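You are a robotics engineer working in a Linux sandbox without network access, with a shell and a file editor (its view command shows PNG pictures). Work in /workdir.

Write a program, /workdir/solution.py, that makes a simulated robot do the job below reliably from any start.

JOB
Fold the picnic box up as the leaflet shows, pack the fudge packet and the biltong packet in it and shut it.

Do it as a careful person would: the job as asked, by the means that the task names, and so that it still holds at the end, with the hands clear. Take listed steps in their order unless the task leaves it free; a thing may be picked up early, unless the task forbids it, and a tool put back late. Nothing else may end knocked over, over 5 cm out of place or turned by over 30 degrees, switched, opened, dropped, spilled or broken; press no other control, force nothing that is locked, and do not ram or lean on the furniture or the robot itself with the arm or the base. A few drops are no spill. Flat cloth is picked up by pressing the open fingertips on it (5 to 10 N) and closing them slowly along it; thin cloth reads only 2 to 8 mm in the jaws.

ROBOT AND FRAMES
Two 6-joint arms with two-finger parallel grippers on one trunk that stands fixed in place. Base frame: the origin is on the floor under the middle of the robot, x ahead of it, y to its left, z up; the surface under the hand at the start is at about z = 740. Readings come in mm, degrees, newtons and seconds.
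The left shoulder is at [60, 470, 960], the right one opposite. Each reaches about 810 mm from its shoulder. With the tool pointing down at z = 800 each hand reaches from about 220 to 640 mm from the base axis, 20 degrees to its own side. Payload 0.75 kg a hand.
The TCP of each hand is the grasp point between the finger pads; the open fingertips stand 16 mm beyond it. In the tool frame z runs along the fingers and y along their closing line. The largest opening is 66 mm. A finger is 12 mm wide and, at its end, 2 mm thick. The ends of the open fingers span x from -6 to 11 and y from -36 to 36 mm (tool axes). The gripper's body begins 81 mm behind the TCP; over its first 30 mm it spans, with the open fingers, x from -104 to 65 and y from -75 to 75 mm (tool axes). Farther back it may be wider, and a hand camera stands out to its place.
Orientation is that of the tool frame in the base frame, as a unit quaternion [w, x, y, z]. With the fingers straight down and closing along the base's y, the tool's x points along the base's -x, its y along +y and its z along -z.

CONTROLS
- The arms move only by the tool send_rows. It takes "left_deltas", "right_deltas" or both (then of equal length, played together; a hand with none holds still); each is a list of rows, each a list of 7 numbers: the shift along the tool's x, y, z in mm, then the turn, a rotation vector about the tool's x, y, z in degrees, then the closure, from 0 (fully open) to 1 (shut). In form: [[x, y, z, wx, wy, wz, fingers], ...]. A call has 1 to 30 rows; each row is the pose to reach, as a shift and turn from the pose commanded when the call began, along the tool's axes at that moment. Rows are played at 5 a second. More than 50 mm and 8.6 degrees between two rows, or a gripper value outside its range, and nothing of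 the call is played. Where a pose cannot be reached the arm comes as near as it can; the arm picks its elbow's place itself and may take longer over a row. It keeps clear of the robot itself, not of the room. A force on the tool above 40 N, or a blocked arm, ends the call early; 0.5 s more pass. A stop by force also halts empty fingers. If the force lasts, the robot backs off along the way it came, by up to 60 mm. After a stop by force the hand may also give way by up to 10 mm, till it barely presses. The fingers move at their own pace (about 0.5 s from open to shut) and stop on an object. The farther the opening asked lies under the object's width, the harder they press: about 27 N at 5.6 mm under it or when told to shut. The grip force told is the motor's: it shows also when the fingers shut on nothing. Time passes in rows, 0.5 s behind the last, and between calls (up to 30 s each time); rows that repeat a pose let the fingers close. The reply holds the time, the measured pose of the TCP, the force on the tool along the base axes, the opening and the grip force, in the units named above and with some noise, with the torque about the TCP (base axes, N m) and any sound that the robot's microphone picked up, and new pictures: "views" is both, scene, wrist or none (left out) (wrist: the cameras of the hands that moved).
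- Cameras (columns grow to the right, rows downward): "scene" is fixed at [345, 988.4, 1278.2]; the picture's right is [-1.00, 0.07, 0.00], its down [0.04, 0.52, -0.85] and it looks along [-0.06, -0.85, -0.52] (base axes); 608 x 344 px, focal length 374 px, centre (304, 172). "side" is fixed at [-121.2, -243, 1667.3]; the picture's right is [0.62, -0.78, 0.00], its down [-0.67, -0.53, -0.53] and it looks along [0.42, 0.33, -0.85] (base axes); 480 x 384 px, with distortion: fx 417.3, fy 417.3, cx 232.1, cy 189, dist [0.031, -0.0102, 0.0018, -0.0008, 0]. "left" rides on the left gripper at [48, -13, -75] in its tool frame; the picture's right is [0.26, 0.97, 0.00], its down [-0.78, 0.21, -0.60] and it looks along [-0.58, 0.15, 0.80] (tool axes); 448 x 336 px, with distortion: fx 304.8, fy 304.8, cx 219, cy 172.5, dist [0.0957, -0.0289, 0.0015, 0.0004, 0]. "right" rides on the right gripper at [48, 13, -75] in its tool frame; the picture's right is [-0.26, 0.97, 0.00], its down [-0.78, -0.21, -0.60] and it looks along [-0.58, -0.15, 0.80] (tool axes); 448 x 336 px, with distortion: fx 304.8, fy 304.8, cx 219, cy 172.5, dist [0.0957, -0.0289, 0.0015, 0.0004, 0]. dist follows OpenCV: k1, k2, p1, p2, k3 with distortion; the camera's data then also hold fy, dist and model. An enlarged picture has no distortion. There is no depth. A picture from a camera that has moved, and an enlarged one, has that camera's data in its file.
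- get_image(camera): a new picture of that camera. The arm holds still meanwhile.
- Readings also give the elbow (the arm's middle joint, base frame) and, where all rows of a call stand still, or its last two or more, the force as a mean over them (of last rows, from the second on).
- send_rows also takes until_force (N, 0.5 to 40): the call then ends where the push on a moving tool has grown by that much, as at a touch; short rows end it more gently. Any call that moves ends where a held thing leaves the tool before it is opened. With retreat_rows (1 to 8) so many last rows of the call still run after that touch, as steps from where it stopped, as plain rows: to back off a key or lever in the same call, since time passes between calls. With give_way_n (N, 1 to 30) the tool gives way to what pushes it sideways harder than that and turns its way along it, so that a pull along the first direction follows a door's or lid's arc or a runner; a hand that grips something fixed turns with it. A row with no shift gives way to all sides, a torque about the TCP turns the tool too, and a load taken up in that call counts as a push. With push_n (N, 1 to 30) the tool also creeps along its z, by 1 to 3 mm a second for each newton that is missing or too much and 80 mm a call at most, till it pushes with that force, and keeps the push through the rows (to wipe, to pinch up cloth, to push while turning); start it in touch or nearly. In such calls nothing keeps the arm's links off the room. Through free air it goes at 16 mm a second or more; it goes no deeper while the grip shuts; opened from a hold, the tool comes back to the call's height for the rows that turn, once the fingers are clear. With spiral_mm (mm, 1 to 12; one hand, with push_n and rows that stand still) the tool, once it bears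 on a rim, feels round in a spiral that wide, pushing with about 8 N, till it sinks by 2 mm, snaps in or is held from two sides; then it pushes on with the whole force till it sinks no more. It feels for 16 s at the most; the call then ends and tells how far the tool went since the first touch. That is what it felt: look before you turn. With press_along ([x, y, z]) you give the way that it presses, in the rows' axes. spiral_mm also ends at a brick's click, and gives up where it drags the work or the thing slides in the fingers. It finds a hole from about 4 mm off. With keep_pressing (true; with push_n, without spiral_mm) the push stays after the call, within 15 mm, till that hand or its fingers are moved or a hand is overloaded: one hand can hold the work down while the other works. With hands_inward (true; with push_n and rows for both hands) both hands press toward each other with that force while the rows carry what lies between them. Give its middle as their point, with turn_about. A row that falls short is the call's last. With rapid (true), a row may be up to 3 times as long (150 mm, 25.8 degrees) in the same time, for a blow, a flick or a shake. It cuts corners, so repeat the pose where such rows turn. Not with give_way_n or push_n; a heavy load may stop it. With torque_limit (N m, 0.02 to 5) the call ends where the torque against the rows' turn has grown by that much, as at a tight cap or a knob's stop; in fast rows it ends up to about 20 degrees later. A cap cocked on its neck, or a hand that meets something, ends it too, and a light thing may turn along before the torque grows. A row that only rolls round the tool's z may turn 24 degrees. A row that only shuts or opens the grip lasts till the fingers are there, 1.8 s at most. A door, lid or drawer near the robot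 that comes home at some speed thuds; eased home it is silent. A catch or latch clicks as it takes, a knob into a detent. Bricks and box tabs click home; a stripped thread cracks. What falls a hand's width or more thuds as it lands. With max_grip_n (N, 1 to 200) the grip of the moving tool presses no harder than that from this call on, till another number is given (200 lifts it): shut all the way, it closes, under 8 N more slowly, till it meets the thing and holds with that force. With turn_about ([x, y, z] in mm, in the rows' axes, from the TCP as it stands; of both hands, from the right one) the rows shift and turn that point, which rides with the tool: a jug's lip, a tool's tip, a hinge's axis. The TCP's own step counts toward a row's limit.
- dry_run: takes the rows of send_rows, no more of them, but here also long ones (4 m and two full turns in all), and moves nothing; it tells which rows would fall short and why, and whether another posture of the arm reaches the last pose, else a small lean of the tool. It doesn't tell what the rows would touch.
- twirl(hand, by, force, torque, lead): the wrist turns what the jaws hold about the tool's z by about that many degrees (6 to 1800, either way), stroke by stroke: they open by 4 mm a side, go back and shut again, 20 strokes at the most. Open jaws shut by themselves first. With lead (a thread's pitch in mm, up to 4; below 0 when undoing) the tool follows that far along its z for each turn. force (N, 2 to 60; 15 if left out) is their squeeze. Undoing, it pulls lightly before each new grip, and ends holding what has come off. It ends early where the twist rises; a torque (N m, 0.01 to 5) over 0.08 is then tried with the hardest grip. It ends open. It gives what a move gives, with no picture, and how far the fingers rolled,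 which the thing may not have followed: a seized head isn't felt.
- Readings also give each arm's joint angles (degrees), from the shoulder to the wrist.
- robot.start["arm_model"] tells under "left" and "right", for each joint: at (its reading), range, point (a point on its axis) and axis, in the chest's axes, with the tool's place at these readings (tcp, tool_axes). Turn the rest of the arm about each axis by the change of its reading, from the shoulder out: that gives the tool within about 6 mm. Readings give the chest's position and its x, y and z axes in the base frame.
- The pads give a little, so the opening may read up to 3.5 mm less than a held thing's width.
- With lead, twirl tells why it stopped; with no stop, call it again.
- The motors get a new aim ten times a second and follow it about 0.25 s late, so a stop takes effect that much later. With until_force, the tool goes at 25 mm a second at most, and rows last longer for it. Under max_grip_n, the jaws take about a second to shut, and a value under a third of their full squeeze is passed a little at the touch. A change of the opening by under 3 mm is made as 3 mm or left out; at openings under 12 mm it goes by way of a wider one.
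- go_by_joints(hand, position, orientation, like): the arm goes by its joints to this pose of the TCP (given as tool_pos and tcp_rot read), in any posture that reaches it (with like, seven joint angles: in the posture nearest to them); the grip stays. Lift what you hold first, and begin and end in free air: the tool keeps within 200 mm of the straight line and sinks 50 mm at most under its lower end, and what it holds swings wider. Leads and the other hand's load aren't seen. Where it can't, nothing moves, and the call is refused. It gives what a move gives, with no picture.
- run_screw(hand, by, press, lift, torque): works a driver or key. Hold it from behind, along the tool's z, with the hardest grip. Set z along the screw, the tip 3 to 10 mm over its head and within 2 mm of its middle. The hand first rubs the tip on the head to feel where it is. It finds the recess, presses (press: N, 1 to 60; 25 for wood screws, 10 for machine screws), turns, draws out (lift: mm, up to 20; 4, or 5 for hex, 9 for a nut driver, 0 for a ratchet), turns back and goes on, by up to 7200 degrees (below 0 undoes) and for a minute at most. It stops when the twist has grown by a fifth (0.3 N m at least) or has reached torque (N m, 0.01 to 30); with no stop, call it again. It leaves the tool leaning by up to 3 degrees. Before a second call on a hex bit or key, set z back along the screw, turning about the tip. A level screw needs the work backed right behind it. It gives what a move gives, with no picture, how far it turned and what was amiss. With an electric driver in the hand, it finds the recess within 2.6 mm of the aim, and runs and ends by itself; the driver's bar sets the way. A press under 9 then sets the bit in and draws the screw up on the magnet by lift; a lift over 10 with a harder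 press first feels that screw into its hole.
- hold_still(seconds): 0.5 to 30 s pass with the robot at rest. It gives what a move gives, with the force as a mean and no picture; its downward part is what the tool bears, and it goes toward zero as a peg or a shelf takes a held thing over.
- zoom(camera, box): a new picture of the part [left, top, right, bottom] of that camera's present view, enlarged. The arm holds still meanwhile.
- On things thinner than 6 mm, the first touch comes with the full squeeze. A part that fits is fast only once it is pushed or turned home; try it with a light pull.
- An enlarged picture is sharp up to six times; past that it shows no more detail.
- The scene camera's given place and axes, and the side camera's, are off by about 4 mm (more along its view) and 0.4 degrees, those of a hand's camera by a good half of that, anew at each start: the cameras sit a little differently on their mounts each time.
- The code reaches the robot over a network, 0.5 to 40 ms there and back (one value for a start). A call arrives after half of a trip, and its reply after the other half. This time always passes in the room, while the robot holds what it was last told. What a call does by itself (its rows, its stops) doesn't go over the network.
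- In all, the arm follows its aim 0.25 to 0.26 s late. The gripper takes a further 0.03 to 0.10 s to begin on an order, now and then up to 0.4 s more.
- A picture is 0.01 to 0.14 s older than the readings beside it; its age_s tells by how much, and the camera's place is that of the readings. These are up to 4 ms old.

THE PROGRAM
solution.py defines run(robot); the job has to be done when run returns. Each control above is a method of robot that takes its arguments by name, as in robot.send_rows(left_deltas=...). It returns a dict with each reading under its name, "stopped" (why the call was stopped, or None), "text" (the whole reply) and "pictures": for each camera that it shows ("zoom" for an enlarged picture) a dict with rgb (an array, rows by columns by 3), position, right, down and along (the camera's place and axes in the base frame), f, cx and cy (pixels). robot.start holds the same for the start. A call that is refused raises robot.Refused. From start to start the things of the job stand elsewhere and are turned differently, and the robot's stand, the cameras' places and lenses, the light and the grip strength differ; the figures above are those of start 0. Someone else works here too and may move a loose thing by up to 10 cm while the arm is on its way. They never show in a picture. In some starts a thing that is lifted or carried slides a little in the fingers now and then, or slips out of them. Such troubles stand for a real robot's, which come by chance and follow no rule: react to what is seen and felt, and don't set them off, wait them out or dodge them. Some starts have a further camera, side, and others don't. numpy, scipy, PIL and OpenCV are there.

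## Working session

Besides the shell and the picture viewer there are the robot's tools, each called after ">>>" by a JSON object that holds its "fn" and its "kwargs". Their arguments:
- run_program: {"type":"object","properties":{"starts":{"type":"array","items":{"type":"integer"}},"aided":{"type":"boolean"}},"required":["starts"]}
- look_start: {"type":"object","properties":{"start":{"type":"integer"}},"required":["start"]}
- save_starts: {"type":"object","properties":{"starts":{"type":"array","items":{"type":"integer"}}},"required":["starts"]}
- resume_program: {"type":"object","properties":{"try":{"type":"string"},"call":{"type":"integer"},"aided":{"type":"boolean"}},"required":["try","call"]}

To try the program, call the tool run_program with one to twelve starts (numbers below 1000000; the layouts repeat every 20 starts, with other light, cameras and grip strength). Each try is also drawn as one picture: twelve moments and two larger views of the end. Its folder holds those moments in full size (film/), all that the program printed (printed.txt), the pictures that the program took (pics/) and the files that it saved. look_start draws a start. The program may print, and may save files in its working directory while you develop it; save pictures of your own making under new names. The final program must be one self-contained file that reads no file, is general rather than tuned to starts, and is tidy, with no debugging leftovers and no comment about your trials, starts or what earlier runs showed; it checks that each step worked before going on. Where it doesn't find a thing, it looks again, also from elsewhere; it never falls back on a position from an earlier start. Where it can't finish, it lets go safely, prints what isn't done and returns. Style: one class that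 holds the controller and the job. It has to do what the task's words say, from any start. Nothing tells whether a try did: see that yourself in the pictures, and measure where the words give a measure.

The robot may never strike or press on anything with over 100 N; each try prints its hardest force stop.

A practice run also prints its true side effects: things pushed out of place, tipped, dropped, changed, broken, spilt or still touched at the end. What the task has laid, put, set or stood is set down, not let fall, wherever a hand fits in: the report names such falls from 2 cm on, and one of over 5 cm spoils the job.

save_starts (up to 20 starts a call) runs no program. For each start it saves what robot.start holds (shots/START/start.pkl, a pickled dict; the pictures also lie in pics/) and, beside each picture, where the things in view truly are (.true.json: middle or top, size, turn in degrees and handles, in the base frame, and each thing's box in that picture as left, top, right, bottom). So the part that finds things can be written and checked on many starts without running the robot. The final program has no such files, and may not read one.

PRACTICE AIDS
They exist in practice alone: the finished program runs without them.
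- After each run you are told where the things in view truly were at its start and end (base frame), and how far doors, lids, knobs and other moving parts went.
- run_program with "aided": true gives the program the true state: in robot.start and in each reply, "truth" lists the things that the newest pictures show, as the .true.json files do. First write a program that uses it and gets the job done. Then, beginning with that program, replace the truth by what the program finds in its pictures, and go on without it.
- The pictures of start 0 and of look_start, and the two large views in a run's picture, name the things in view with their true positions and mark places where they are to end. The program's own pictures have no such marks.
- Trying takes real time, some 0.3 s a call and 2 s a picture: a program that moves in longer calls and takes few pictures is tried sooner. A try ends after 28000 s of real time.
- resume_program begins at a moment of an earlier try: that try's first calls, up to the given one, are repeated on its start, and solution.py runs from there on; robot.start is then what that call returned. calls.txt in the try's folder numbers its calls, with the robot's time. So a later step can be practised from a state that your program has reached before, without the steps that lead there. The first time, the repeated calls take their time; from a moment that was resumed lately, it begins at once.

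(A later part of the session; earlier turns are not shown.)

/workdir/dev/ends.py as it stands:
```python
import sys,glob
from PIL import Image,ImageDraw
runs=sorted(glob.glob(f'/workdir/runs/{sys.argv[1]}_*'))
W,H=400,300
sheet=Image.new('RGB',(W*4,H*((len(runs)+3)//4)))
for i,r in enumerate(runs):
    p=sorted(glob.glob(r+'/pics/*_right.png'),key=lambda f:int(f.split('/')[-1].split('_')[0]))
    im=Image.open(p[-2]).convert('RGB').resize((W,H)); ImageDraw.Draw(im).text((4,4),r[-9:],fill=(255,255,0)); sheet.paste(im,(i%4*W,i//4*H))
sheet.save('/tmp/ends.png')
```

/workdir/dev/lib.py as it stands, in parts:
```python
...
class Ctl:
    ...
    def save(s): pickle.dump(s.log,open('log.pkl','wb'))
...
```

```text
truly, at the end (base frame, mm): picnic box middle [405.0, -56.0, 741.0], turned -1.0 degrees; picnic box inside top [405.0, -54.0, 743.0], turned -1.0 degrees; biltong packet middle [438.0, -53.0, 754.0], turned 89.0 degrees; picnic box wall top middle [404.0, -144.0, 795.0], turned to 80.6 degrees (shut 90.0, open 0.0); picnic box back wall middle [407.0, 37.0, 768.0], turned to 88.6 degrees (shut 90.0, open 0.0); picnic box front wall middle [404.0, -147.0, 768.0], turned to 89.6 degrees (shut 90.0, open 0.0); picnic box lid flap middle [404.0, -136.0, 772.0], turned to 88.4 degrees (shut 90.0, open 0.0); picnic box inner wall middle [404.0, -140.0, 769.0], turned to 98.6 degrees (shut 90.0, open 0.0); picnic box left back ear middle [350.0, 32.0, 767.0], turned to 93.3 degrees (shut 90.0, open 0.0); picnic box lid middle [406.0, -49.0, 794.0], turned to 91.5 degrees (shut 90.0, open 0.0); picnic box right back ear middle [464.0, 27.0, 768.0], turned to 98.5 degrees (shut 90.0, open 0.0); picnic box left front ear middle [347.0, -143.0, 767.0], turned to 89.7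 degrees (shut 90.0, open 0.0); picnic box left lid wing middle [325.0, -51.0, 774.0], turned to 94.2 degrees (shut 90.0, open 0.0); picnic box right lid wing middle [485.0, -54.0, 774.0], turned to 96.5 degrees (shut 90.0, open 0.0); picnic box left side middle [319.0, -54.0, 768.0], turned to 91.1 degrees (shut 90.0, open 0.0); picnic box right side middle [492.0, -57.0, 768.0], turned to 90.2 degrees (shut 90.0, open 0.0)
truly, parts that move: picnic box inner wall turns from 90 (shut) to 0 (open) degrees: 0 at the start, -1.6 to 112.7 on the way, 98.6 at the end; picnic box wall top turns from 90 (shut) to 0 (open) degrees: -0 at the start, -1.7 to 97 on the way, 80.6 at the end; picnic box left side turns from 90 (shut) to 0 (open) degrees: -0 at the start, -0 to 161.4 on the way, 91.1 at the end; picnic box front wall turns from 90 (shut) to 0 (open) degrees: -0 at the start, -0 to 90.8 on the way, 89.6 at the end; picnic box left front ear turns from 90 (shut) to 0 (open) degrees: -0 at the start, -78.9 to 172 on the way, 89.7 at the end; picnic box left back ear turns from 90 (shut) to 0 (open) degrees: 0 at the start, -78.9 to 172 on the way, 93.3 at the end; picnic box back wall turns from 90 (shut) to 0 (open) degrees: -0 at the start, -0 to 90.8 on the way, 88.6 at the end; picnic box right front ear turns from 90 (shut) to 0 (open) degrees: -0 at the start, -78.9 to 172 on the way, 89.6 at the end
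The box is folded, packed and shut.

start 1018: the program ran to its end; ended at 1013 s after 547 calls; force stops 0; side effects: none; picture: runs/061_start1018/film.png
truly, at the start (base frame, mm): picnic box middle [363.0, 75.0, 741.0], turned 3.0 degrees; fudge packet middle [327.0, -161.0, 751.0], turned 175.0 degrees; picnic box inside top [363.0, 77.0, 743.0], turned 3.0 degrees; biltong packet middle [460.0, -203.0, 751.0], turned 93.0 degrees; picnic box back wall middle [356.0, 193.0, 741.0], turned to -0.0 degrees (shut 90.0, open 0.0); picnic box left back ear middle [243.0, 186.0, 741.0], turned to 0.0 degrees (shut 90.0, open 0.0); picnic box left side middle [250.0, 68.0, 741.0], turned to 0.0 degrees (shut 90.0, open 0.0); picnic box inner wall middle [373.0, -102.0, 741.0], turned to -0.0 degrees (shut 90.0, open 0.0); soap mould leaflet middle [626.0, -126.0, 873.0], turned 90.0 degrees; picnic box wall top middle [372.0, -73.0, 741.0], turned to -0.0 degrees (shut 90.0, open 0.0); picnic box right back ear middle [469.0, 199.0, 741.0], turned to 0.0 degrees (shut 90.0, open 0.0); picnic box right side middle [476.0, 82.0, 741.0], turned to 0.0 degrees (shut 90.0, open 0.0); picnic box lid middle [349.0, 306.0, 741.0], turned to 0.0 degrees (shut 90.0, open 0.0); picnic box front wall middle [370.0, -43.0, 741.0], turned to -0.0 degrees (shut 90.0, open 0.0); picnic box left lid wing middle [246.0, 303.0, 741.0], turned to 0.0 degrees (shut 90.0, open 0.0); picnic box left front ear middle [257.0, -49.0, 741.0], turned to -0.0 degrees (shut 90.0, open 0.0)
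truly, at the end (base frame, mm): picnic box middle [376.0, -52.0, 741.0], turned 0.0 degrees; fudge packet middle [342.0, -55.0, 754.0], turned -90.0 degrees; picnic box inside top [376.0, -51.0, 743.0], turned 0.0 degrees; biltong packet middle [407.0, -52.0, 754.0], turned 90.0 degrees; picnic box wall top middle [376.0, -141.0, 795.0], turned to 80.8 degrees (shut 90.0, open 0.0); picnic box back wall middle [376.0, 40.0, 768.0], turned to 88.8 degrees (shut 90.0, open 0.0); picnic box left back ear middle [319.0, 34.0, 767.0], turned to 93.5 degrees (shut 90.0, open 0.0); picnic box front wall middle [376.0, -144.0, 768.0], turned to 89.6 degrees (shut 90.0, open 0.0); picnic box right back ear middle [433.0, 31.0, 767.0], turned to 100.5 degrees (shut 90.0, open 0.0); picnic box lid middle [376.0, -46.0, 791.0], turned to 93.4 degrees (shut 90.0, open 0.0); picnic box inner wall middle [376.0, -137.0, 769.0], turned to 98.3 degrees (shut 90.0, open 0.0); picnic box lid flap middle [376.0, -133.0, 766.0], turned to 86.6 degrees (shut 90.0, open 0.0); picnic box left front ear middle [319.0, -141.0, 767.0], turned to 89.6 degrees (shut 90.0, open 0.0); picnic box right front ear middle [432.0, -141.0, 767.0], turned to 89.6 degrees (shut 90.0, open 0.0); picnic box left lid wing middle [295.0, -49.0, 770.0], turned to 93.8 degrees (shut 90.0, open 0.0); picnic box right lid wing middle [455.0, -49.0, 770.0], turned to 97.1 degrees (shut 90.0, open 0.0)
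truly, parts that move: picnic box back wall turns from 90 (shut) to 0 (open) degrees: -0 at the start, -0.1 to 90.6 on the way, 88.8 at the end; picnic box left back ear turns from 90 (shut) to 0 (open) degrees: 0 at the start, -78.3 to 172 on the way, 93.5 at the end; picnic box left side turns from 90 (shut) to 0 (open) degrees: 0 at the start, 0 to 161 on the way, 91.3 at the end; picnic box inner wall turns from 90 (shut) to 0 (open) degrees: -0 at the start, -1.6 to 109.6 on the way, 98.3 at the end; picnic box wall top turns from 90 (shut) to 0 (open) degrees: -0 at the start, -0 to 97.3 on the way, 80.8 at the end; picnic box right back ear turns from 90 (shut) to 0 (open) degrees: 0 at the start, -78.9 to 172 on the way, 100.5 at the end; picnic box right side turns from 90 (shut) to 0 (open) degrees: 0 at the start, 0 to 161.4 on the way, 91.2 at the end; picnic box lid turns from 90 (shut) to 0 (open) degrees: 0 at the start, -0.1 to 93.4 on the way, 93.4 at the end
The box is folded, packed and shut.

start 1019: the program ran to its end; ended at 951 s after 510 calls; force stops 0; side effects: none; picture: runs/061_start1019/film.png
truly, at the start (base frame, mm): picnic box middle [365.0, 109.0, 741.0], turned 34.0 degrees; fudge packet middle [371.0, -221.0, 751.0], turned 112.0 degrees; picnic box inside top [364.0, 111.0, 743.0], turned 34.0 degrees; biltong packet middle [483.0, -143.0, 751.0], turned -59.0 degrees; picnic box left front ear middle [336.0, -51.0, 741.0], turned to -0.0 degrees (shut 90.0, open 0.0); picnic box inner wall middle [464.0, -38.0, 741.0], turned to -0.0 degrees (shut 90.0, open 0.0); picnic box back wall middle [299.0, 208.0, 741.0], turned to -0.0 degrees (shut 90.0, open 0.0); picnic box wall top middle [447.0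, -14.0, 741.0], turned to -0.0 degrees (shut 90.0, open 0.0); picnic box left side middle [271.0, 46.0, 741.0], turned to 0.0 degrees (shut 90.0, open 0.0); picnic box left back ear middle [206.0, 144.0, 741.0], turned to 0.0 degrees (shut 90.0, open 0.0); picnic box front wall middle [431.0, 11.0, 741.0], turned to -0.0 degrees (shut 90.0, open 0.0); picnic box right side middle [459.0, 172.0, 741.0], turned to -0.0 degrees (shut 90.0, open 0.0); picnic box right back ear middle [393.0, 270.0, 741.0], turned to 0.0 degrees (shut 90.0, open 0.0); picnic box lid middle [236.0, 302.0, 741.0], turned to -0.0 degrees (shut 90.0, open 0.0); picnic box right front ear middle [524.0, 75.0, 741.0], turned to -0.0 degrees (shut 90.0, open 0.0); picnic box left lid wing middle [149.0, 247.0, 741.0], turned to 0.0 degrees (shut 90.0, open 0.0)
truly, at the end (base frame, mm): picnic box middle [366.0, -48.0, 741.0], turned -1.0 degrees; fudge packet middle [332.0, -45.0, 754.0], turned -90.0 degrees; picnic box inside top [366.0, -46.0, 743.0], turned -1.0 degrees; biltong packet middle [399.0, -47.0, 754.0], turned 89.0 degrees; picnic box wall top middle [365.0, -137.0, 795.0], turned to 81.7 degrees (shut 90.0, open 0.0); picnic box back wall middle [367.0, 44.0, 768.0], turned to 88.7 degrees (shut 90.0, open 0.0); picnic box front wall middle [365.0, -140.0, 768.0], turned to 89.5 degrees (shut 90.0, open 0.0); picnic box inner wall middle [365.0, -133.0, 769.0], turned to 97.5 degrees (shut 90.0, open 0.0); picnic box left back ear middle [310.0, 39.0, 768.0], turned to 93.3 degrees (shut 90.0, open 0.0); picnic box right back ear middle [425.0, 35.0, 768.0], turned to 98.0 degrees (shut 90.0, open 0.0); picnic box lid middle [366.0, -42.0, 791.0], turned to 93.3 degrees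 (shut 90.0, open 0.0); picnic box lid flap middle [365.0, -129.0, 766.0], turned to 86.7 degrees (shut 90.0, open 0.0); picnic box right front ear middle [422.0, -137.0, 768.0], turned to 89.6 degrees (shut 90.0, open 0.0); picnic box left front ear middle [308.0, -136.0, 768.0], turned to 89.6 degrees (shut 90.0, open 0.0); picnic box left lid wing middle [286.0, -44.0, 771.0], turned to 94.7 degrees (shut 90.0, open 0.0); picnic box right lid wing middle [446.0, -46.0, 771.0], turned to 95.1 degrees (shut 90.0, open 0.0)
truly, parts that move: picnic box left front ear turns from 90 (shut) to 0 (open) degrees: -0 at the start, -78.9 to 172 on the way, 89.6 at the end; picnic box inner wall turns from 90 (shut) to 0 (open) degrees: -0 at the start, -0.5 to 110.4 on the way, 97.5 at the end; picnic box back wall turns from 90 (shut) to 0 (open) degrees: -0 at the start, -0.1 to 90.6 on the way, 88.7 at the end; picnic box wall top turns from 90 (shut) to 0 (open) degrees: -0 at the start, -0 to 98 on the way, 81.7 at the end; picnic box left side turns from 90 (shut) to 0 (open) degrees: 0 at the start, 0 to 161.8 on the way, 90.3 at the end; picnic box left back ear turns from 90 (shut) to 0 (open) degrees: 0 at the start, -78.9 to 172 on the way, 93.3 at the end; picnic box front wall turns from 90 (shut) to 0 (open) degrees: -0 at the start, -0 to 90.6 on the way, 89.5 at the end; picnic box right side turns from 90 (shut) to 0 (open) degrees: -0 at the start, -0 to 161.4 on the way, 89.9 at the end
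The box is folded, packed and shut.

start 2020: the program ran to its end; ended at 1091 s after 582 calls; force stops 0; side effects: none; picture: runs/061_start2020/film.png
truly, at the start (base frame, mm): picnic box middle [320.0, 197.0, 741.0], turned -6.0 degrees; fudge packet middle [229.0, -144.0, 751.0], turned -96.0 degrees; picnic box inside top [321.0, 199.0, 743.0], turned -6.0 degrees; biltong packet middle [352.0, -195.0, 751.0], turned 99.0 degrees; picnic box inner wall middle [301.0, 21.0, 741.0], turned to 0.0 degrees (shut 90.0, open 0.0); picnic box wall top middle [304.0, 50.0, 741.0], turned to -0.0 degrees (shut 90.0, open 0.0); picnic box front wall middle [307.0, 80.0, 741.0], turned to -0.0 degrees (shut 90.0, open 0.0); picnic box left front ear middle [195.0, 93.0, 741.0], turned to -0.0 degrees (shut 90.0, open 0.0); picnic box right front ear middle [420.0, 68.0, 741.0], turned to -0.0 degrees (shut 90.0, open 0.0); picnic box leaflet middle [574.0, 311.0, 873.0], turned -90.0 degrees; picnic box right back ear middle [446.0, 301.0, 741.0], turned to 0.0 degrees (shut 90.0, open 0.0); picnic box back wall middle [334.0, 315.0, 741.0], turned to -0.0 degrees (shut 90.0, open 0.0); soap mould leaflet middle [576.0, -126.0, 873.0], turned 90.0 degrees; picnic box right side middle [433.0, 185.0, 741.0], turned to 0.0 degrees (shut 90.0, open 0.0); picnic box left side middle [208.0, 210.0, 741.0], turned to 0.0 degrees (shut 90.0, open 0.0); picnic box right lid wing middle [449.0, 419.0, 741.0], turned to 0.0 degrees (shut 90.0, open 0.0)
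truly, at the end (base frame, mm): picnic box middle [370.0, -52.0, 741.0], turned -1.0 degrees; fudge packet middle [335.0, -51.0, 754.0], turned -91.0 degrees; picnic box inside top [370.0, -51.0, 743.0], turned -1.0 degrees; biltong packet middle [402.0, -51.0, 754.0], turned -90.0 degrees; picnic box wall top middle [369.0, -141.0, 795.0], turned to 81.4 degrees (shut 90.0, open 0.0); picnic box back wall middle [371.0, 40.0, 768.0], turned to 88.5 degrees (shut 90.0, open 0.0); picnic box lid middle [370.0, -46.0, 793.0], turned to 92.3 degrees (shut 90.0, open 0.0); picnic box front wall middle [369.0, -144.0, 768.0], turned to 89.5 degrees (shut 90.0, open 0.0); picnic box left back ear middle [313.0, 35.0, 768.0], turned to 92.1 degrees (shut 90.0, open 0.0); picnic box inner wall middle [369.0, -137.0, 769.0], turned to 97.7 degrees (shut 90.0, open 0.0); picnic box right back ear middle [427.0, 31.0, 767.0], turned to 98.9 degrees (shut 90.0, open 0.0); picnic box lid flap middle [369.0, -133.0, 770.0], turned to 87.7 degrees (shut 90.0, open 0.0); picnic box right front ear middle [425.0, -141.0, 767.0], turned to 89.6 degrees (shut 90.0, open 0.0); picnic box right lid wing middle [450.0, -50.0, 773.0], turned to 93.6 degrees (shut 90.0, open 0.0); picnic box left lid wing middle [289.0, -48.0, 773.0], turned to 94.2 degrees (shut 90.0, open 0.0); picnic box right side middle [456.0, -53.0, 768.0], turned to 91.3 degrees (shut 90.0, open 0.0)
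truly, parts that move: picnic box inner wall turns from 90 (shut) to 0 (open) degrees: 0 at the start, 0 to 110.7 on the way, 97.7 at the end; picnic box wall top turns from 90 (shut) to 0 (open) degrees: -0 at the start, -0 to 97.7 on the way, 81.4 at the end; picnic box front wall turns from 90 (shut) to 0 (open) degrees: -0 at the start, -0 to 90.8 on the way, 89.5 at the end; picnic box left front ear turns from 90 (shut) to 0 (open) degrees: -0 at the start, -78.3 to 172 on the way, 89.6 at the end; picnic box right front ear turns from 90 (shut) to 0 (open) degrees: -0 at the start, -78.9 to 172 on the way, 89.6 at the end; picnic box right back ear turns from 90 (shut) to 0 (open) degrees: 0 at the start, -78.9 to 172 on the way, 98.9 at the end; picnic box back wall turns from 90 (shut) to 0 (open) degrees: -0 at the start, -0.1 to 90.6 on the way, 88.5 at the end; picnic box right side turns from 90 (shut) to 0 (open) degrees: 0 at the start, 0 to 161.3 on the way, 91.3 at the end
The box is folded, packed and shut.

start 2021: the program ran to its end; ended at 1169 s after 645 calls; force stops 0; side effects: none; picture: runs/061_start2021/film.png
truly, at the start (base frame, mm): picnic box middle [281.0, 186.0, 741.0], turned 19.0 degrees; fudge packet middle [292.0, -224.0, 751.0], turned 102.0 degrees; picnic box inside top [281.0, 187.0, 743.0], turned 19.0 degrees; biltong packet middle [397.0, -139.0, 751.0], turned -61.0 degrees; picnic box front wall middle [319.0, 74.0, 741.0], turned to -0.0 degrees (shut 90.0, open 0.0); picnic box wall top middle [328.0, 45.0, 741.0], turned to -0.0 degrees (shut 90.0, open 0.0); picnic box right front ear middle [426.0, 110.0, 741.0], turned to -0.0 degrees (shut 90.0, open 0.0); picnic box inner wall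 middle [338.0, 17.0, 741.0], turned to -0.0 degrees (shut 90.0, open 0.0); picnic box right side middle [389.0, 222.0, 741.0], turned to -0.0 degrees (shut 90.0, open 0.0); picnic box left front ear middle [211.0, 38.0, 741.0], turned to -0.0 degrees (shut 90.0, open 0.0); picnic box left side middle [174.0, 150.0, 741.0], turned to 0.0 degrees (shut 90.0, open 0.0); soap mould leaflet middle [576.0, -126.0, 873.0], turned 90.0 degrees; picnic box back wall middle [244.0, 298.0, 741.0], turned to -0.0 degrees (shut 90.0, open 0.0); picnic box right back ear middle [351.0, 333.0, 741.0], turned to 0.0 degrees (shut 90.0, open 0.0); picnic box leaflet middle [574.0, 311.0, 873.0], turned -90.0 degrees; picnic box lid middle [208.0, 405.0, 741.0], turned to 0.0 degrees (shut 90.0, open 0.0)
truly, at the end (base frame, mm): picnic box middle [371.0, -51.0, 741.0], turned 0.0 degrees; fudge packet middle [336.0, -52.0, 754.0], turned 90.0 degrees; picnic box inside top [371.0, -49.0, 743.0], turned 0.0 degrees; biltong packet middle [403.0, -51.0, 754.0], turned 90.0 degrees; picnic box wall top middle [370.0, -139.0, 795.0], turned to 82.3 degrees (shut 90.0, open 0.0); picnic box back wall middle [371.0, 42.0, 768.0], turned to 87.9 degrees (shut 90.0, open 0.0); picnic box lid middle [371.0, -44.0, 795.0], turned to 91.7 degrees (shut 90.0, open 0.0); picnic box right back ear middle [428.0, 36.0, 768.0], turned to 92.6 degrees (shut 90.0, open 0.0); picnic box lid flap middle [370.0, -131.0, 774.0], turned to 88.0 degrees (shut 90.0, open 0.0); picnic box front wall middle [370.0, -142.0, 768.0], turned to 89.5 degrees (shut 90.0, open 0.0); picnic box inner wall middle [370.0, -135.0, 769.0], turned to 96.9 degrees (shut 90.0, open 0.0); picnic box right front ear middle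 [427.0, -139.0, 768.0], turned to 89.6 degrees (shut 90.0, open 0.0); picnic box left front ear middle [313.0, -139.0, 768.0], turned to 89.6 degrees (shut 90.0, open 0.0); picnic box right lid wing middle [451.0, -48.0, 774.0], turned to 95.2 degrees (shut 90.0, open 0.0); picnic box left lid wing middle [291.0, -47.0, 774.0], turned to 95.4 degrees (shut 90.0, open 0.0); picnic box right side middle [457.0, -51.0, 768.0], turned to 90.1 degrees (shut 90.0, open 0.0)
truly, parts that move: picnic box front wall turns from 90 (shut) to 0 (open) degrees: -0 at the start, -0 to 90.6 on the way, 89.5 at the end; picnic box wall top turns from 90 (shut) to 0 (open) degrees: -0 at the start, -0 to 97.2 on the way, 82.3 at the end; picnic box right front ear turns from 90 (shut) to 0 (open) degrees: -0 at the start, -78.9 to 172 on the way, 89.6 at the end; picnic box inner wall turns from 90 (shut) to 0 (open) degrees: -0 at the start, -0 to 109.1 on the way, 96.9 at the end; picnic box right side turns from 90 (shut) to 0 (open) degrees: -0 at the start, -0 to 161.3 on the way, 90.1 at the end; picnic box left front ear turns from 90 (shut) to 0 (open) degrees: -0 at the start, -78.9 to 172 on the way, 89.6 at the end; picnic box left side turns from 90 (shut) to 0 (open) degrees: 0 at the start, 0 to 161.3 on the way, 90 at the end; picnic box back wall turns from 90 (shut) to 0 (open) degrees: -0 at the start, -0.1 to 90.6 on the way, 87.9 at the end
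The box is folded, packed and shut.

start 2028: the program ran to its end; ended at 980 s after 528 calls; force stops 0; side effects: none; picture: runs/061_start2028/film.png
truly, at the start (base frame, mm): picnic box middle [259.0, 76.0, 741.0], turned 12.0 degrees; fudge packet middle [234.0, -258.0, 751.0], turned -68.0 degrees; picnic box inside top [259.0, 78.0, 743.0], turned 12.0 degrees; biltong packet middle [379.0, -287.0, 751.0], turned -66.0 degrees; picnic box right side middle [370.0, 100.0, 741.0], turned to -0.0 degrees (shut 90.0, open 0.0); picnic box right front ear middle [395.0, -14.0, 741.0], turned to -0.0 degrees (shut 90.0, open 0.0); picnic box front wall middle [285.0, -39.0, 741.0], turned to -0.0 degrees (shut 90.0, open 0.0); picnic box wall top middle [291.0, -69.0, 741.0], turned to -0.0 degrees (shut 90.0, open 0.0); picnic box inner wall middle [297.0, -97.0, 741.0], turned to -0.0 degrees (shut 90.0, open 0.0); picnic box right back ear middle [345.0, 215.0, 741.0], turned to 0.0 degrees (shut 90.0, open 0.0); soap mould leaflet middle [576.0, -176.0, 873.0], turned 90.0 degrees; picnic box back wall middle [234.0, 192.0, 741.0], turned to -0.0 degrees (shut 90.0, open 0.0); picnic box left side middle [149.0, 52.0, 741.0], turned to 0.0 degrees (shut 90.0, open 0.0); picnic box left front ear middle [174.0, -63.0, 741.0], turned to -0.0 degrees (shut 90.0, open 0.0); picnic box leaflet middle [574.0, 261.0, 873.0], turned -90.0 degrees; picnic box left back ear middle [124.0, 167.0, 741.0], turned to 0.0 degrees (shut 90.0, open 0.0)
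truly, at the end (base frame, mm): picnic box middle [363.0, -52.0, 741.0], turned -1.0 degrees; fudge packet middle [328.0, -54.0, 754.0], turned -92.0 degrees; picnic box inside top [363.0, -51.0, 743.0], turned -1.0 degrees; biltong packet middle [395.0, -54.0, 754.0], turned -91.0 degrees; picnic box wall top middle [362.0, -141.0, 795.0], turned to 80.5 degrees (shut 90.0, open 0.0); picnic box back wall middle [364.0, 40.0, 768.0], turned to 87.8 degrees (shut 90.0, open 0.0); picnic box lid middle [363.0, -45.0, 795.0], turned to 91.7 degrees (shut 90.0, open 0.0); picnic box right back ear middle [421.0, 34.0, 768.0], turned to 92.4 degrees (shut 90.0, open 0.0); picnic box lid flap middle [362.0, -133.0, 774.0], turned to 88.0 degrees (shut 90.0, open 0.0); picnic box front wall middle [362.0, -144.0, 768.0], turned to 89.5 degrees (shut 90.0, open 0.0); picnic box inner wall middle [362.0, -137.0, 769.0], turned to 98.7 degrees (shut 90.0, open 0.0); picnic box left front ear middle [305.0, -140.0, 768.0], turned to 89.6 degrees (shut 90.0, open 0.0); picnic box right front ear middle [419.0, -141.0, 768.0], turned to 89.6 degrees (shut 90.0, open 0.0); picnic box left lid wing middle [283.0, -48.0, 775.0], turned to 97.2 degrees (shut 90.0, open 0.0); picnic box right lid wing middle [443.0, -50.0, 774.0], turned to 95.9 degrees (shut 90.0, open 0.0); picnic box left side middle [276.0, -51.0, 768.0], turned to 90.3 degrees (shut 90.0, open 0.0)
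truly, parts that move: picnic box right side turns from 90 (shut) to 0 (open) degrees: -0 at the start, -0 to 161.5 on the way, 90.4 at the end; picnic box right front ear turns from 90 (shut) to 0 (open) degrees: -0 at the start, -78.9 to 172 on the way, 89.6 at the end; picnic box front wall turns from 90 (shut) to 0 (open) degrees: -0 at the start, -0 to 90.7 on the way, 89.5 at the end; picnic box wall top turns from 90 (shut) to 0 (open) degrees: -0 at the start, -1 to 97.4 on the way, 80.5 at the end; picnic box inner wall turns from 90 (shut) to 0 (open) degrees: -0 at the start, -0.8 to 109.5 on the way, 98.7 at the end; picnic box right back ear turns from 90 (shut) to 0 (open) degrees: 0 at the start, -78.9 to 172 on the way, 92.4 at the end; picnic box back wall turns from 90 (shut) to 0 (open) degrees: -0 at the start, -0.1 to 90.6 on the way, 87.8 at the end; picnic box left side turns from 90 (shut) to 0 (open) degrees: 0 at the start, 0 to 160.9 on the way, 90.3 at the end
The box is folded, packed and shut.

start 2037: the program ran to its end; ended at 914 s after 487 calls; force stops 0; side effects: none; picture: runs/061_start2037/film.png
truly, at the start (base frame, mm): picnic box middle [400.0, 122.0, 741.0], turned 0.0 degrees; fudge packet middle [361.0, -174.0, 751.0], turned 73.0 degrees; picnic box inside top [400.0, 123.0, 743.0], turned 0.0 degrees; biltong packet middle [479.0, -295.0, 751.0], turned 145.0 degrees; picnic box left side middle [287.0, 121.0, 741.0], turned to -0.0 degrees (shut 90.0, open 0.0); picnic box front wall middle [400.0, 3.0, 741.0], turned to -0.0 degrees (shut 90.0, open 0.0); picnic box left front ear middle [287.0, 4.0, 741.0], turned to -0.0 degrees (shut 90.0, open 0.0); picnic box wall top middle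 [400.0, -27.0, 741.0], turned to -0.0 degrees (shut 90.0, open 0.0); picnic box inner wall middle [400.0, -56.0, 741.0], turned to 0.0 degrees (shut 90.0, open 0.0); picnic box right side middle [513.0, 122.0, 741.0], turned to 0.0 degrees (shut 90.0, open 0.0); picnic box back wall middle [399.0, 240.0, 741.0], turned to -0.0 degrees (shut 90.0, open 0.0); picnic box left back ear middle [286.0, 239.0, 741.0], turned to 0.0 degrees (shut 90.0, open 0.0); picnic box right front ear middle [513.0, 4.0, 741.0], turned to -0.0 degrees (shut 90.0, open 0.0); picnic box right back ear middle [512.0, 239.0, 741.0], turned to 0.0 degrees (shut 90.0, open 0.0); picnic box lid middle [399.0, 353.0, 741.0], turned to 0.0 degrees (shut 90.0, open 0.0); picnic box left lid wing middle [296.0, 356.0, 741.0], turned to 0.0 degrees (shut 90.0, open 0.0)
truly, at the end (base frame, mm): picnic box middle [401.0, -51.0, 741.0], turned -1.0 degrees; fudge packet middle [368.0, -51.0, 754.0], turned 90.0 degrees; picnic box inside top [401.0, -49.0, 743.0], turned -1.0 degrees; biltong packet middle [435.0, -51.0, 754.0], turned 90.0 degrees; picnic box wall top middle [400.0, -140.0, 795.0], turned to 82.0 degrees (shut 90.0, open 0.0); picnic box back wall middle [401.0, 41.0, 768.0], turned to 88.8 degrees (shut 90.0, open 0.0); picnic box front wall middle [400.0, -143.0, 768.0], turned to 89.5 degrees (shut 90.0, open 0.0); picnic box inner wall middle [400.0, -136.0, 769.0], turned to 97.1 degrees (shut 90.0, open 0.0); picnic box lid flap middle [400.0, -132.0, 770.0], turned to 88.1 degrees (shut 90.0, open 0.0); picnic box lid middle [401.0, -45.0, 793.0], turned to 92.0 degrees (shut 90.0, open 0.0); picnic box left back ear middle [344.0, 32.0, 768.0], turned to 100.1 degrees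 (shut 90.0, open 0.0); picnic box right back ear middle [459.0, 32.0, 768.0], turned to 99.4 degrees (shut 90.0, open 0.0); picnic box right front ear middle [457.0, -140.0, 768.0], turned to 89.6 degrees (shut 90.0, open 0.0); picnic box left front ear middle [343.0, -139.0, 768.0], turned to 89.6 degrees (shut 90.0, open 0.0); picnic box left lid wing middle [320.0, -48.0, 773.0], turned to 93.4 degrees (shut 90.0, open 0.0); picnic box right lid wing middle [481.0, -49.0, 773.0], turned to 94.4 degrees (shut 90.0, open 0.0)
truly, parts that move: picnic box left side turns from 90 (shut) to 0 (open) degrees: -0 at the start, -0 to 161.2 on the way, 90.3 at the end; picnic box front wall turns from 90 (shut) to 0 (open) degrees: -0 at the start, -0 to 90.6 on the way, 89.5 at the end; picnic box left front ear turns from 90 (shut) to 0 (open) degrees: -0 at the start, -78.9 to 172 on the way, 89.6 at the end; picnic box wall top turns from 90 (shut) to 0 (open) degrees: -0 at the start, -1.2 to 97.7 on the way, 82 at the end; picnic box inner wall turns from 90 (shut) to 0 (open) degrees: 0 at the start, -1 to 107.9 on the way, 97.1 at the end; picnic box right side turns from 90 (shut) to 0 (open) degrees: 0 at the start, 0 to 161.2 on the way, 89.9 at the end; picnic box back wall turns from 90 (shut) to 0 (open) degrees: -0 at the start, -0 to 90.8 on the way, 88.8 at the end; picnic box left back ear turns from 90 (shut) to 0 (open) degrees: 0 at the start, -78.9 to 172 on the way, 100.1 at the end
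The box is folded, packed and shut.
```

```bash
cd /workdir && md5sum solution.py keep/solution_060.py runs/061_start1017/solution.py && python3 dev/ends.py 061 && python3 - <<'E'
import glob
from PIL import Image,ImageDraw
r='/workdir/runs/061_start1017'
p=sorted(glob.glob(r+'/pics/*.png'),key=lambda f:(int(f.split('/')[-1].split('_')[0]),f))[-24:]
W,H=300,225
s=Image.new('RGB',(W*6,H*4))
for i,f in enumerate(p):
    im=Image.open(f).convert('RGB').resize((W,H)); ImageDraw.Draw(im).text((4,4),f.split('/')[-1],fill=(255,255,0)); s.paste(im,(i%6*W,i//6*H))
s.save('/tmp/s1017.png')
E
ls runs/061_start1016/film; cat runs/061_start1016/printed.txt; cat runs/061_*/calls.txt | cut -d' ' -f4- | sort | uniq -c
```

```text
ee2db3f08729f544f23f35ad01e3d090  solution.py
ee2db3f08729f544f23f35ad01e3d090  keep/solution_060.py
ee2db3f08729f544f23f35ad01e3d090  runs/061_start1017/solution.py
00_0s.png
01_43s.png
02_78s.png
03_118s.png
04_168s.png
05_232s.png
06_325s.png
07_458s.png
08_630s.png
09_740s.png
10_867s.png
11_984s.png
The box is folded, packed and shut.
     50 go_by_joints
     84 hold_still
   6143 send_rows
```

View /tmp/s1017.png

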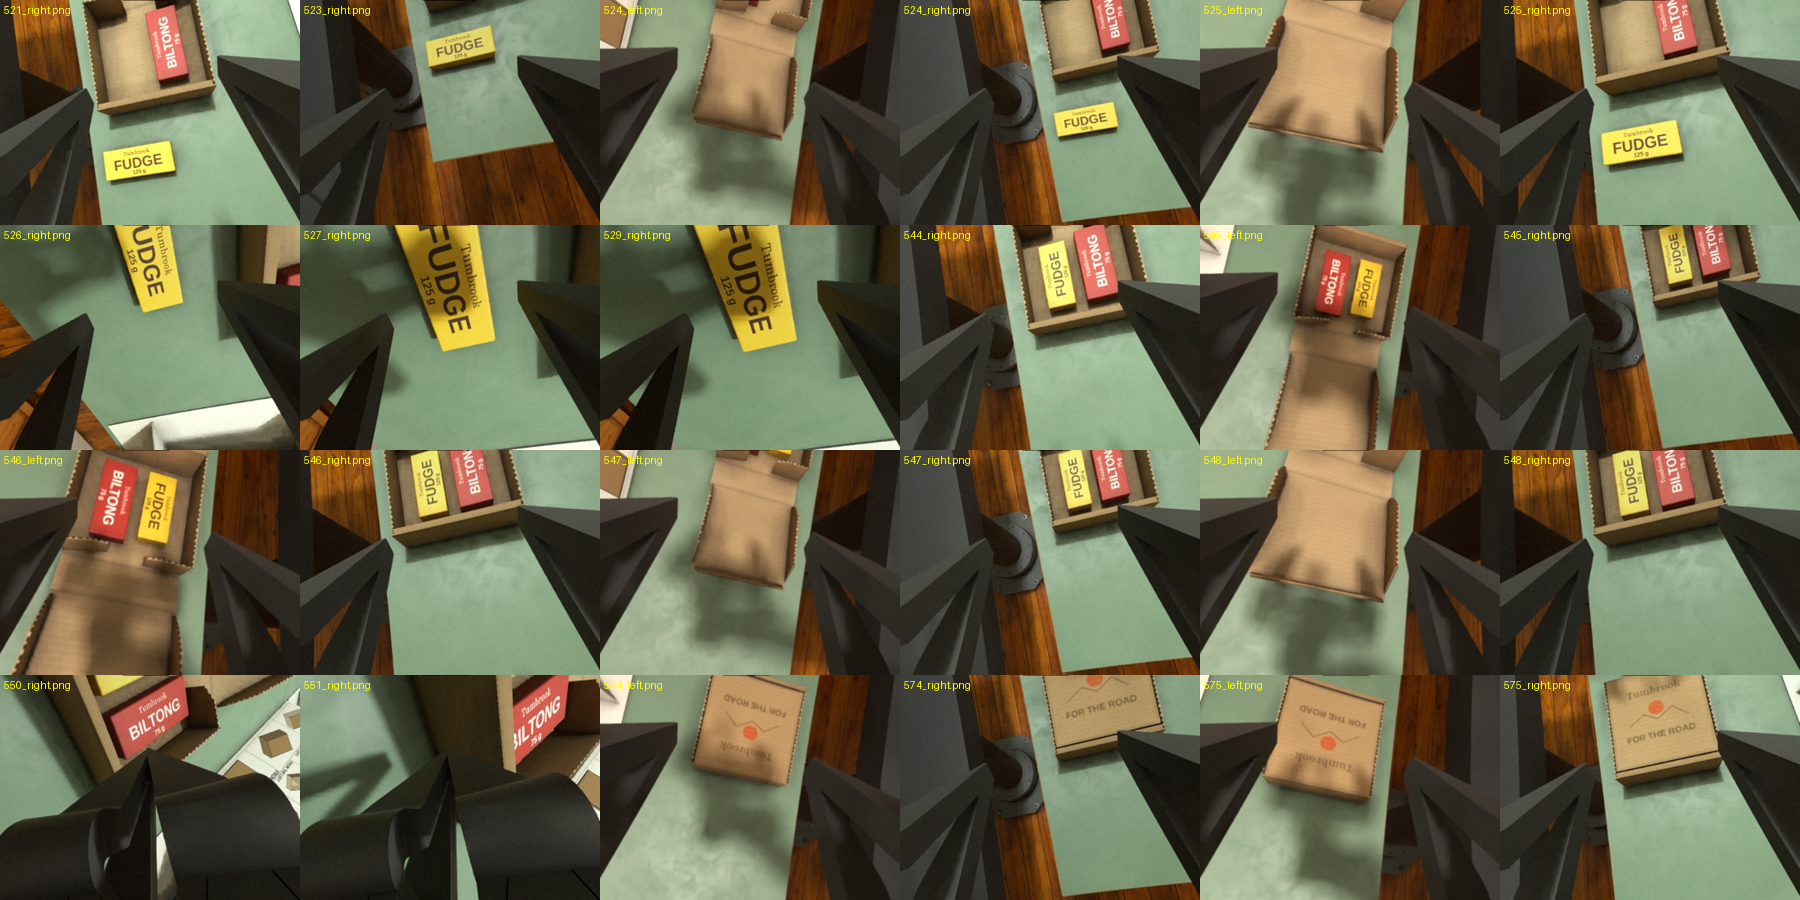

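View /tmp/ends.png

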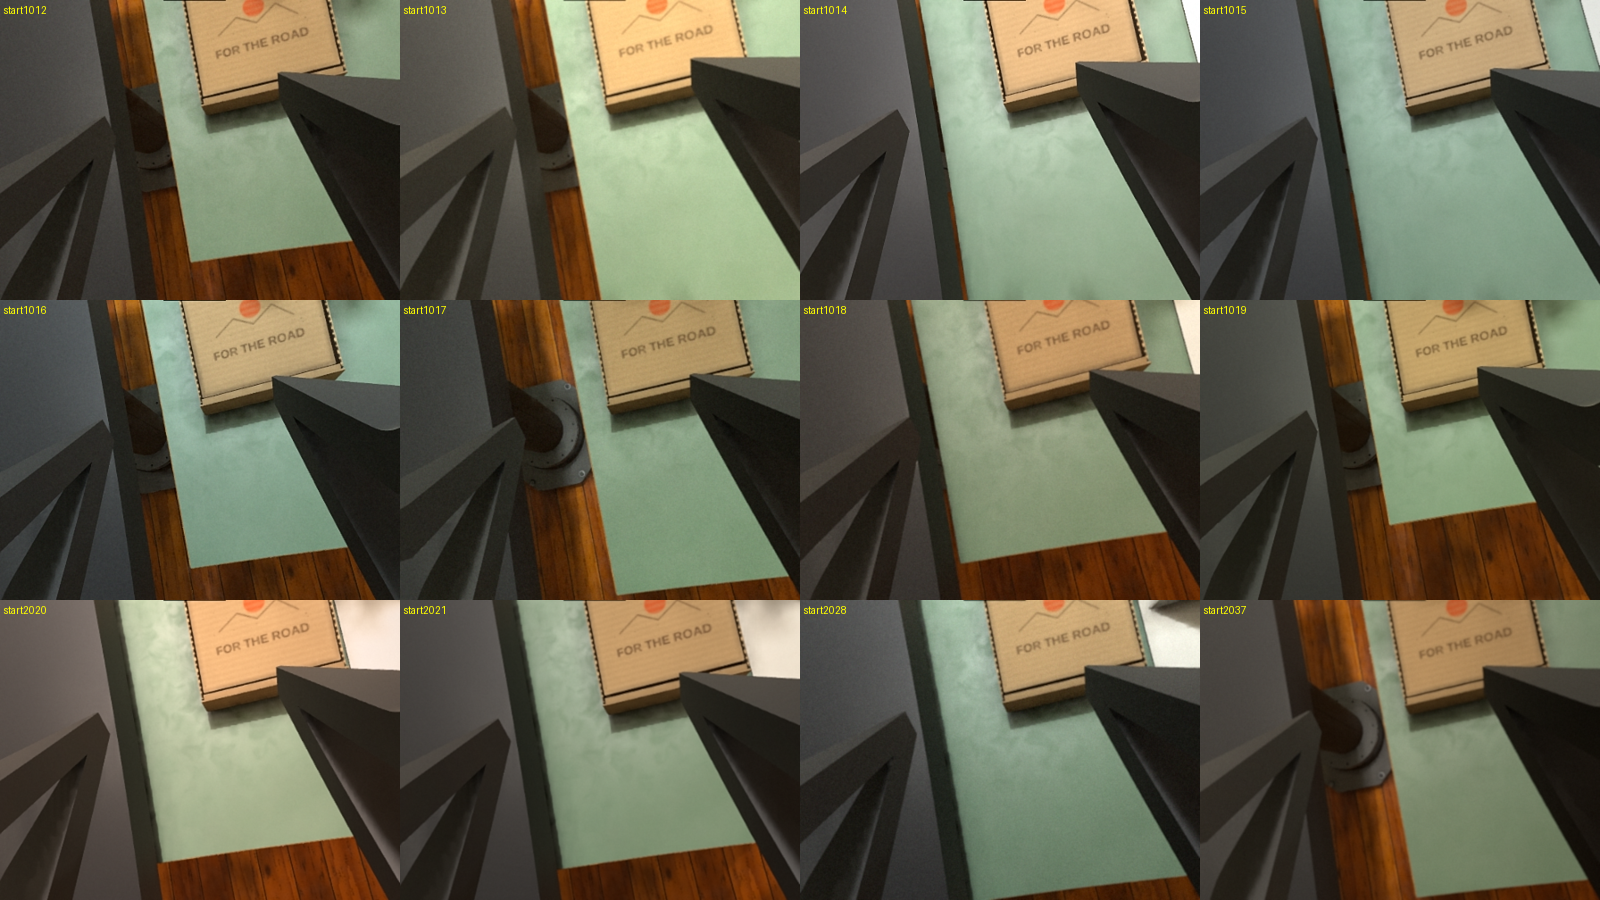

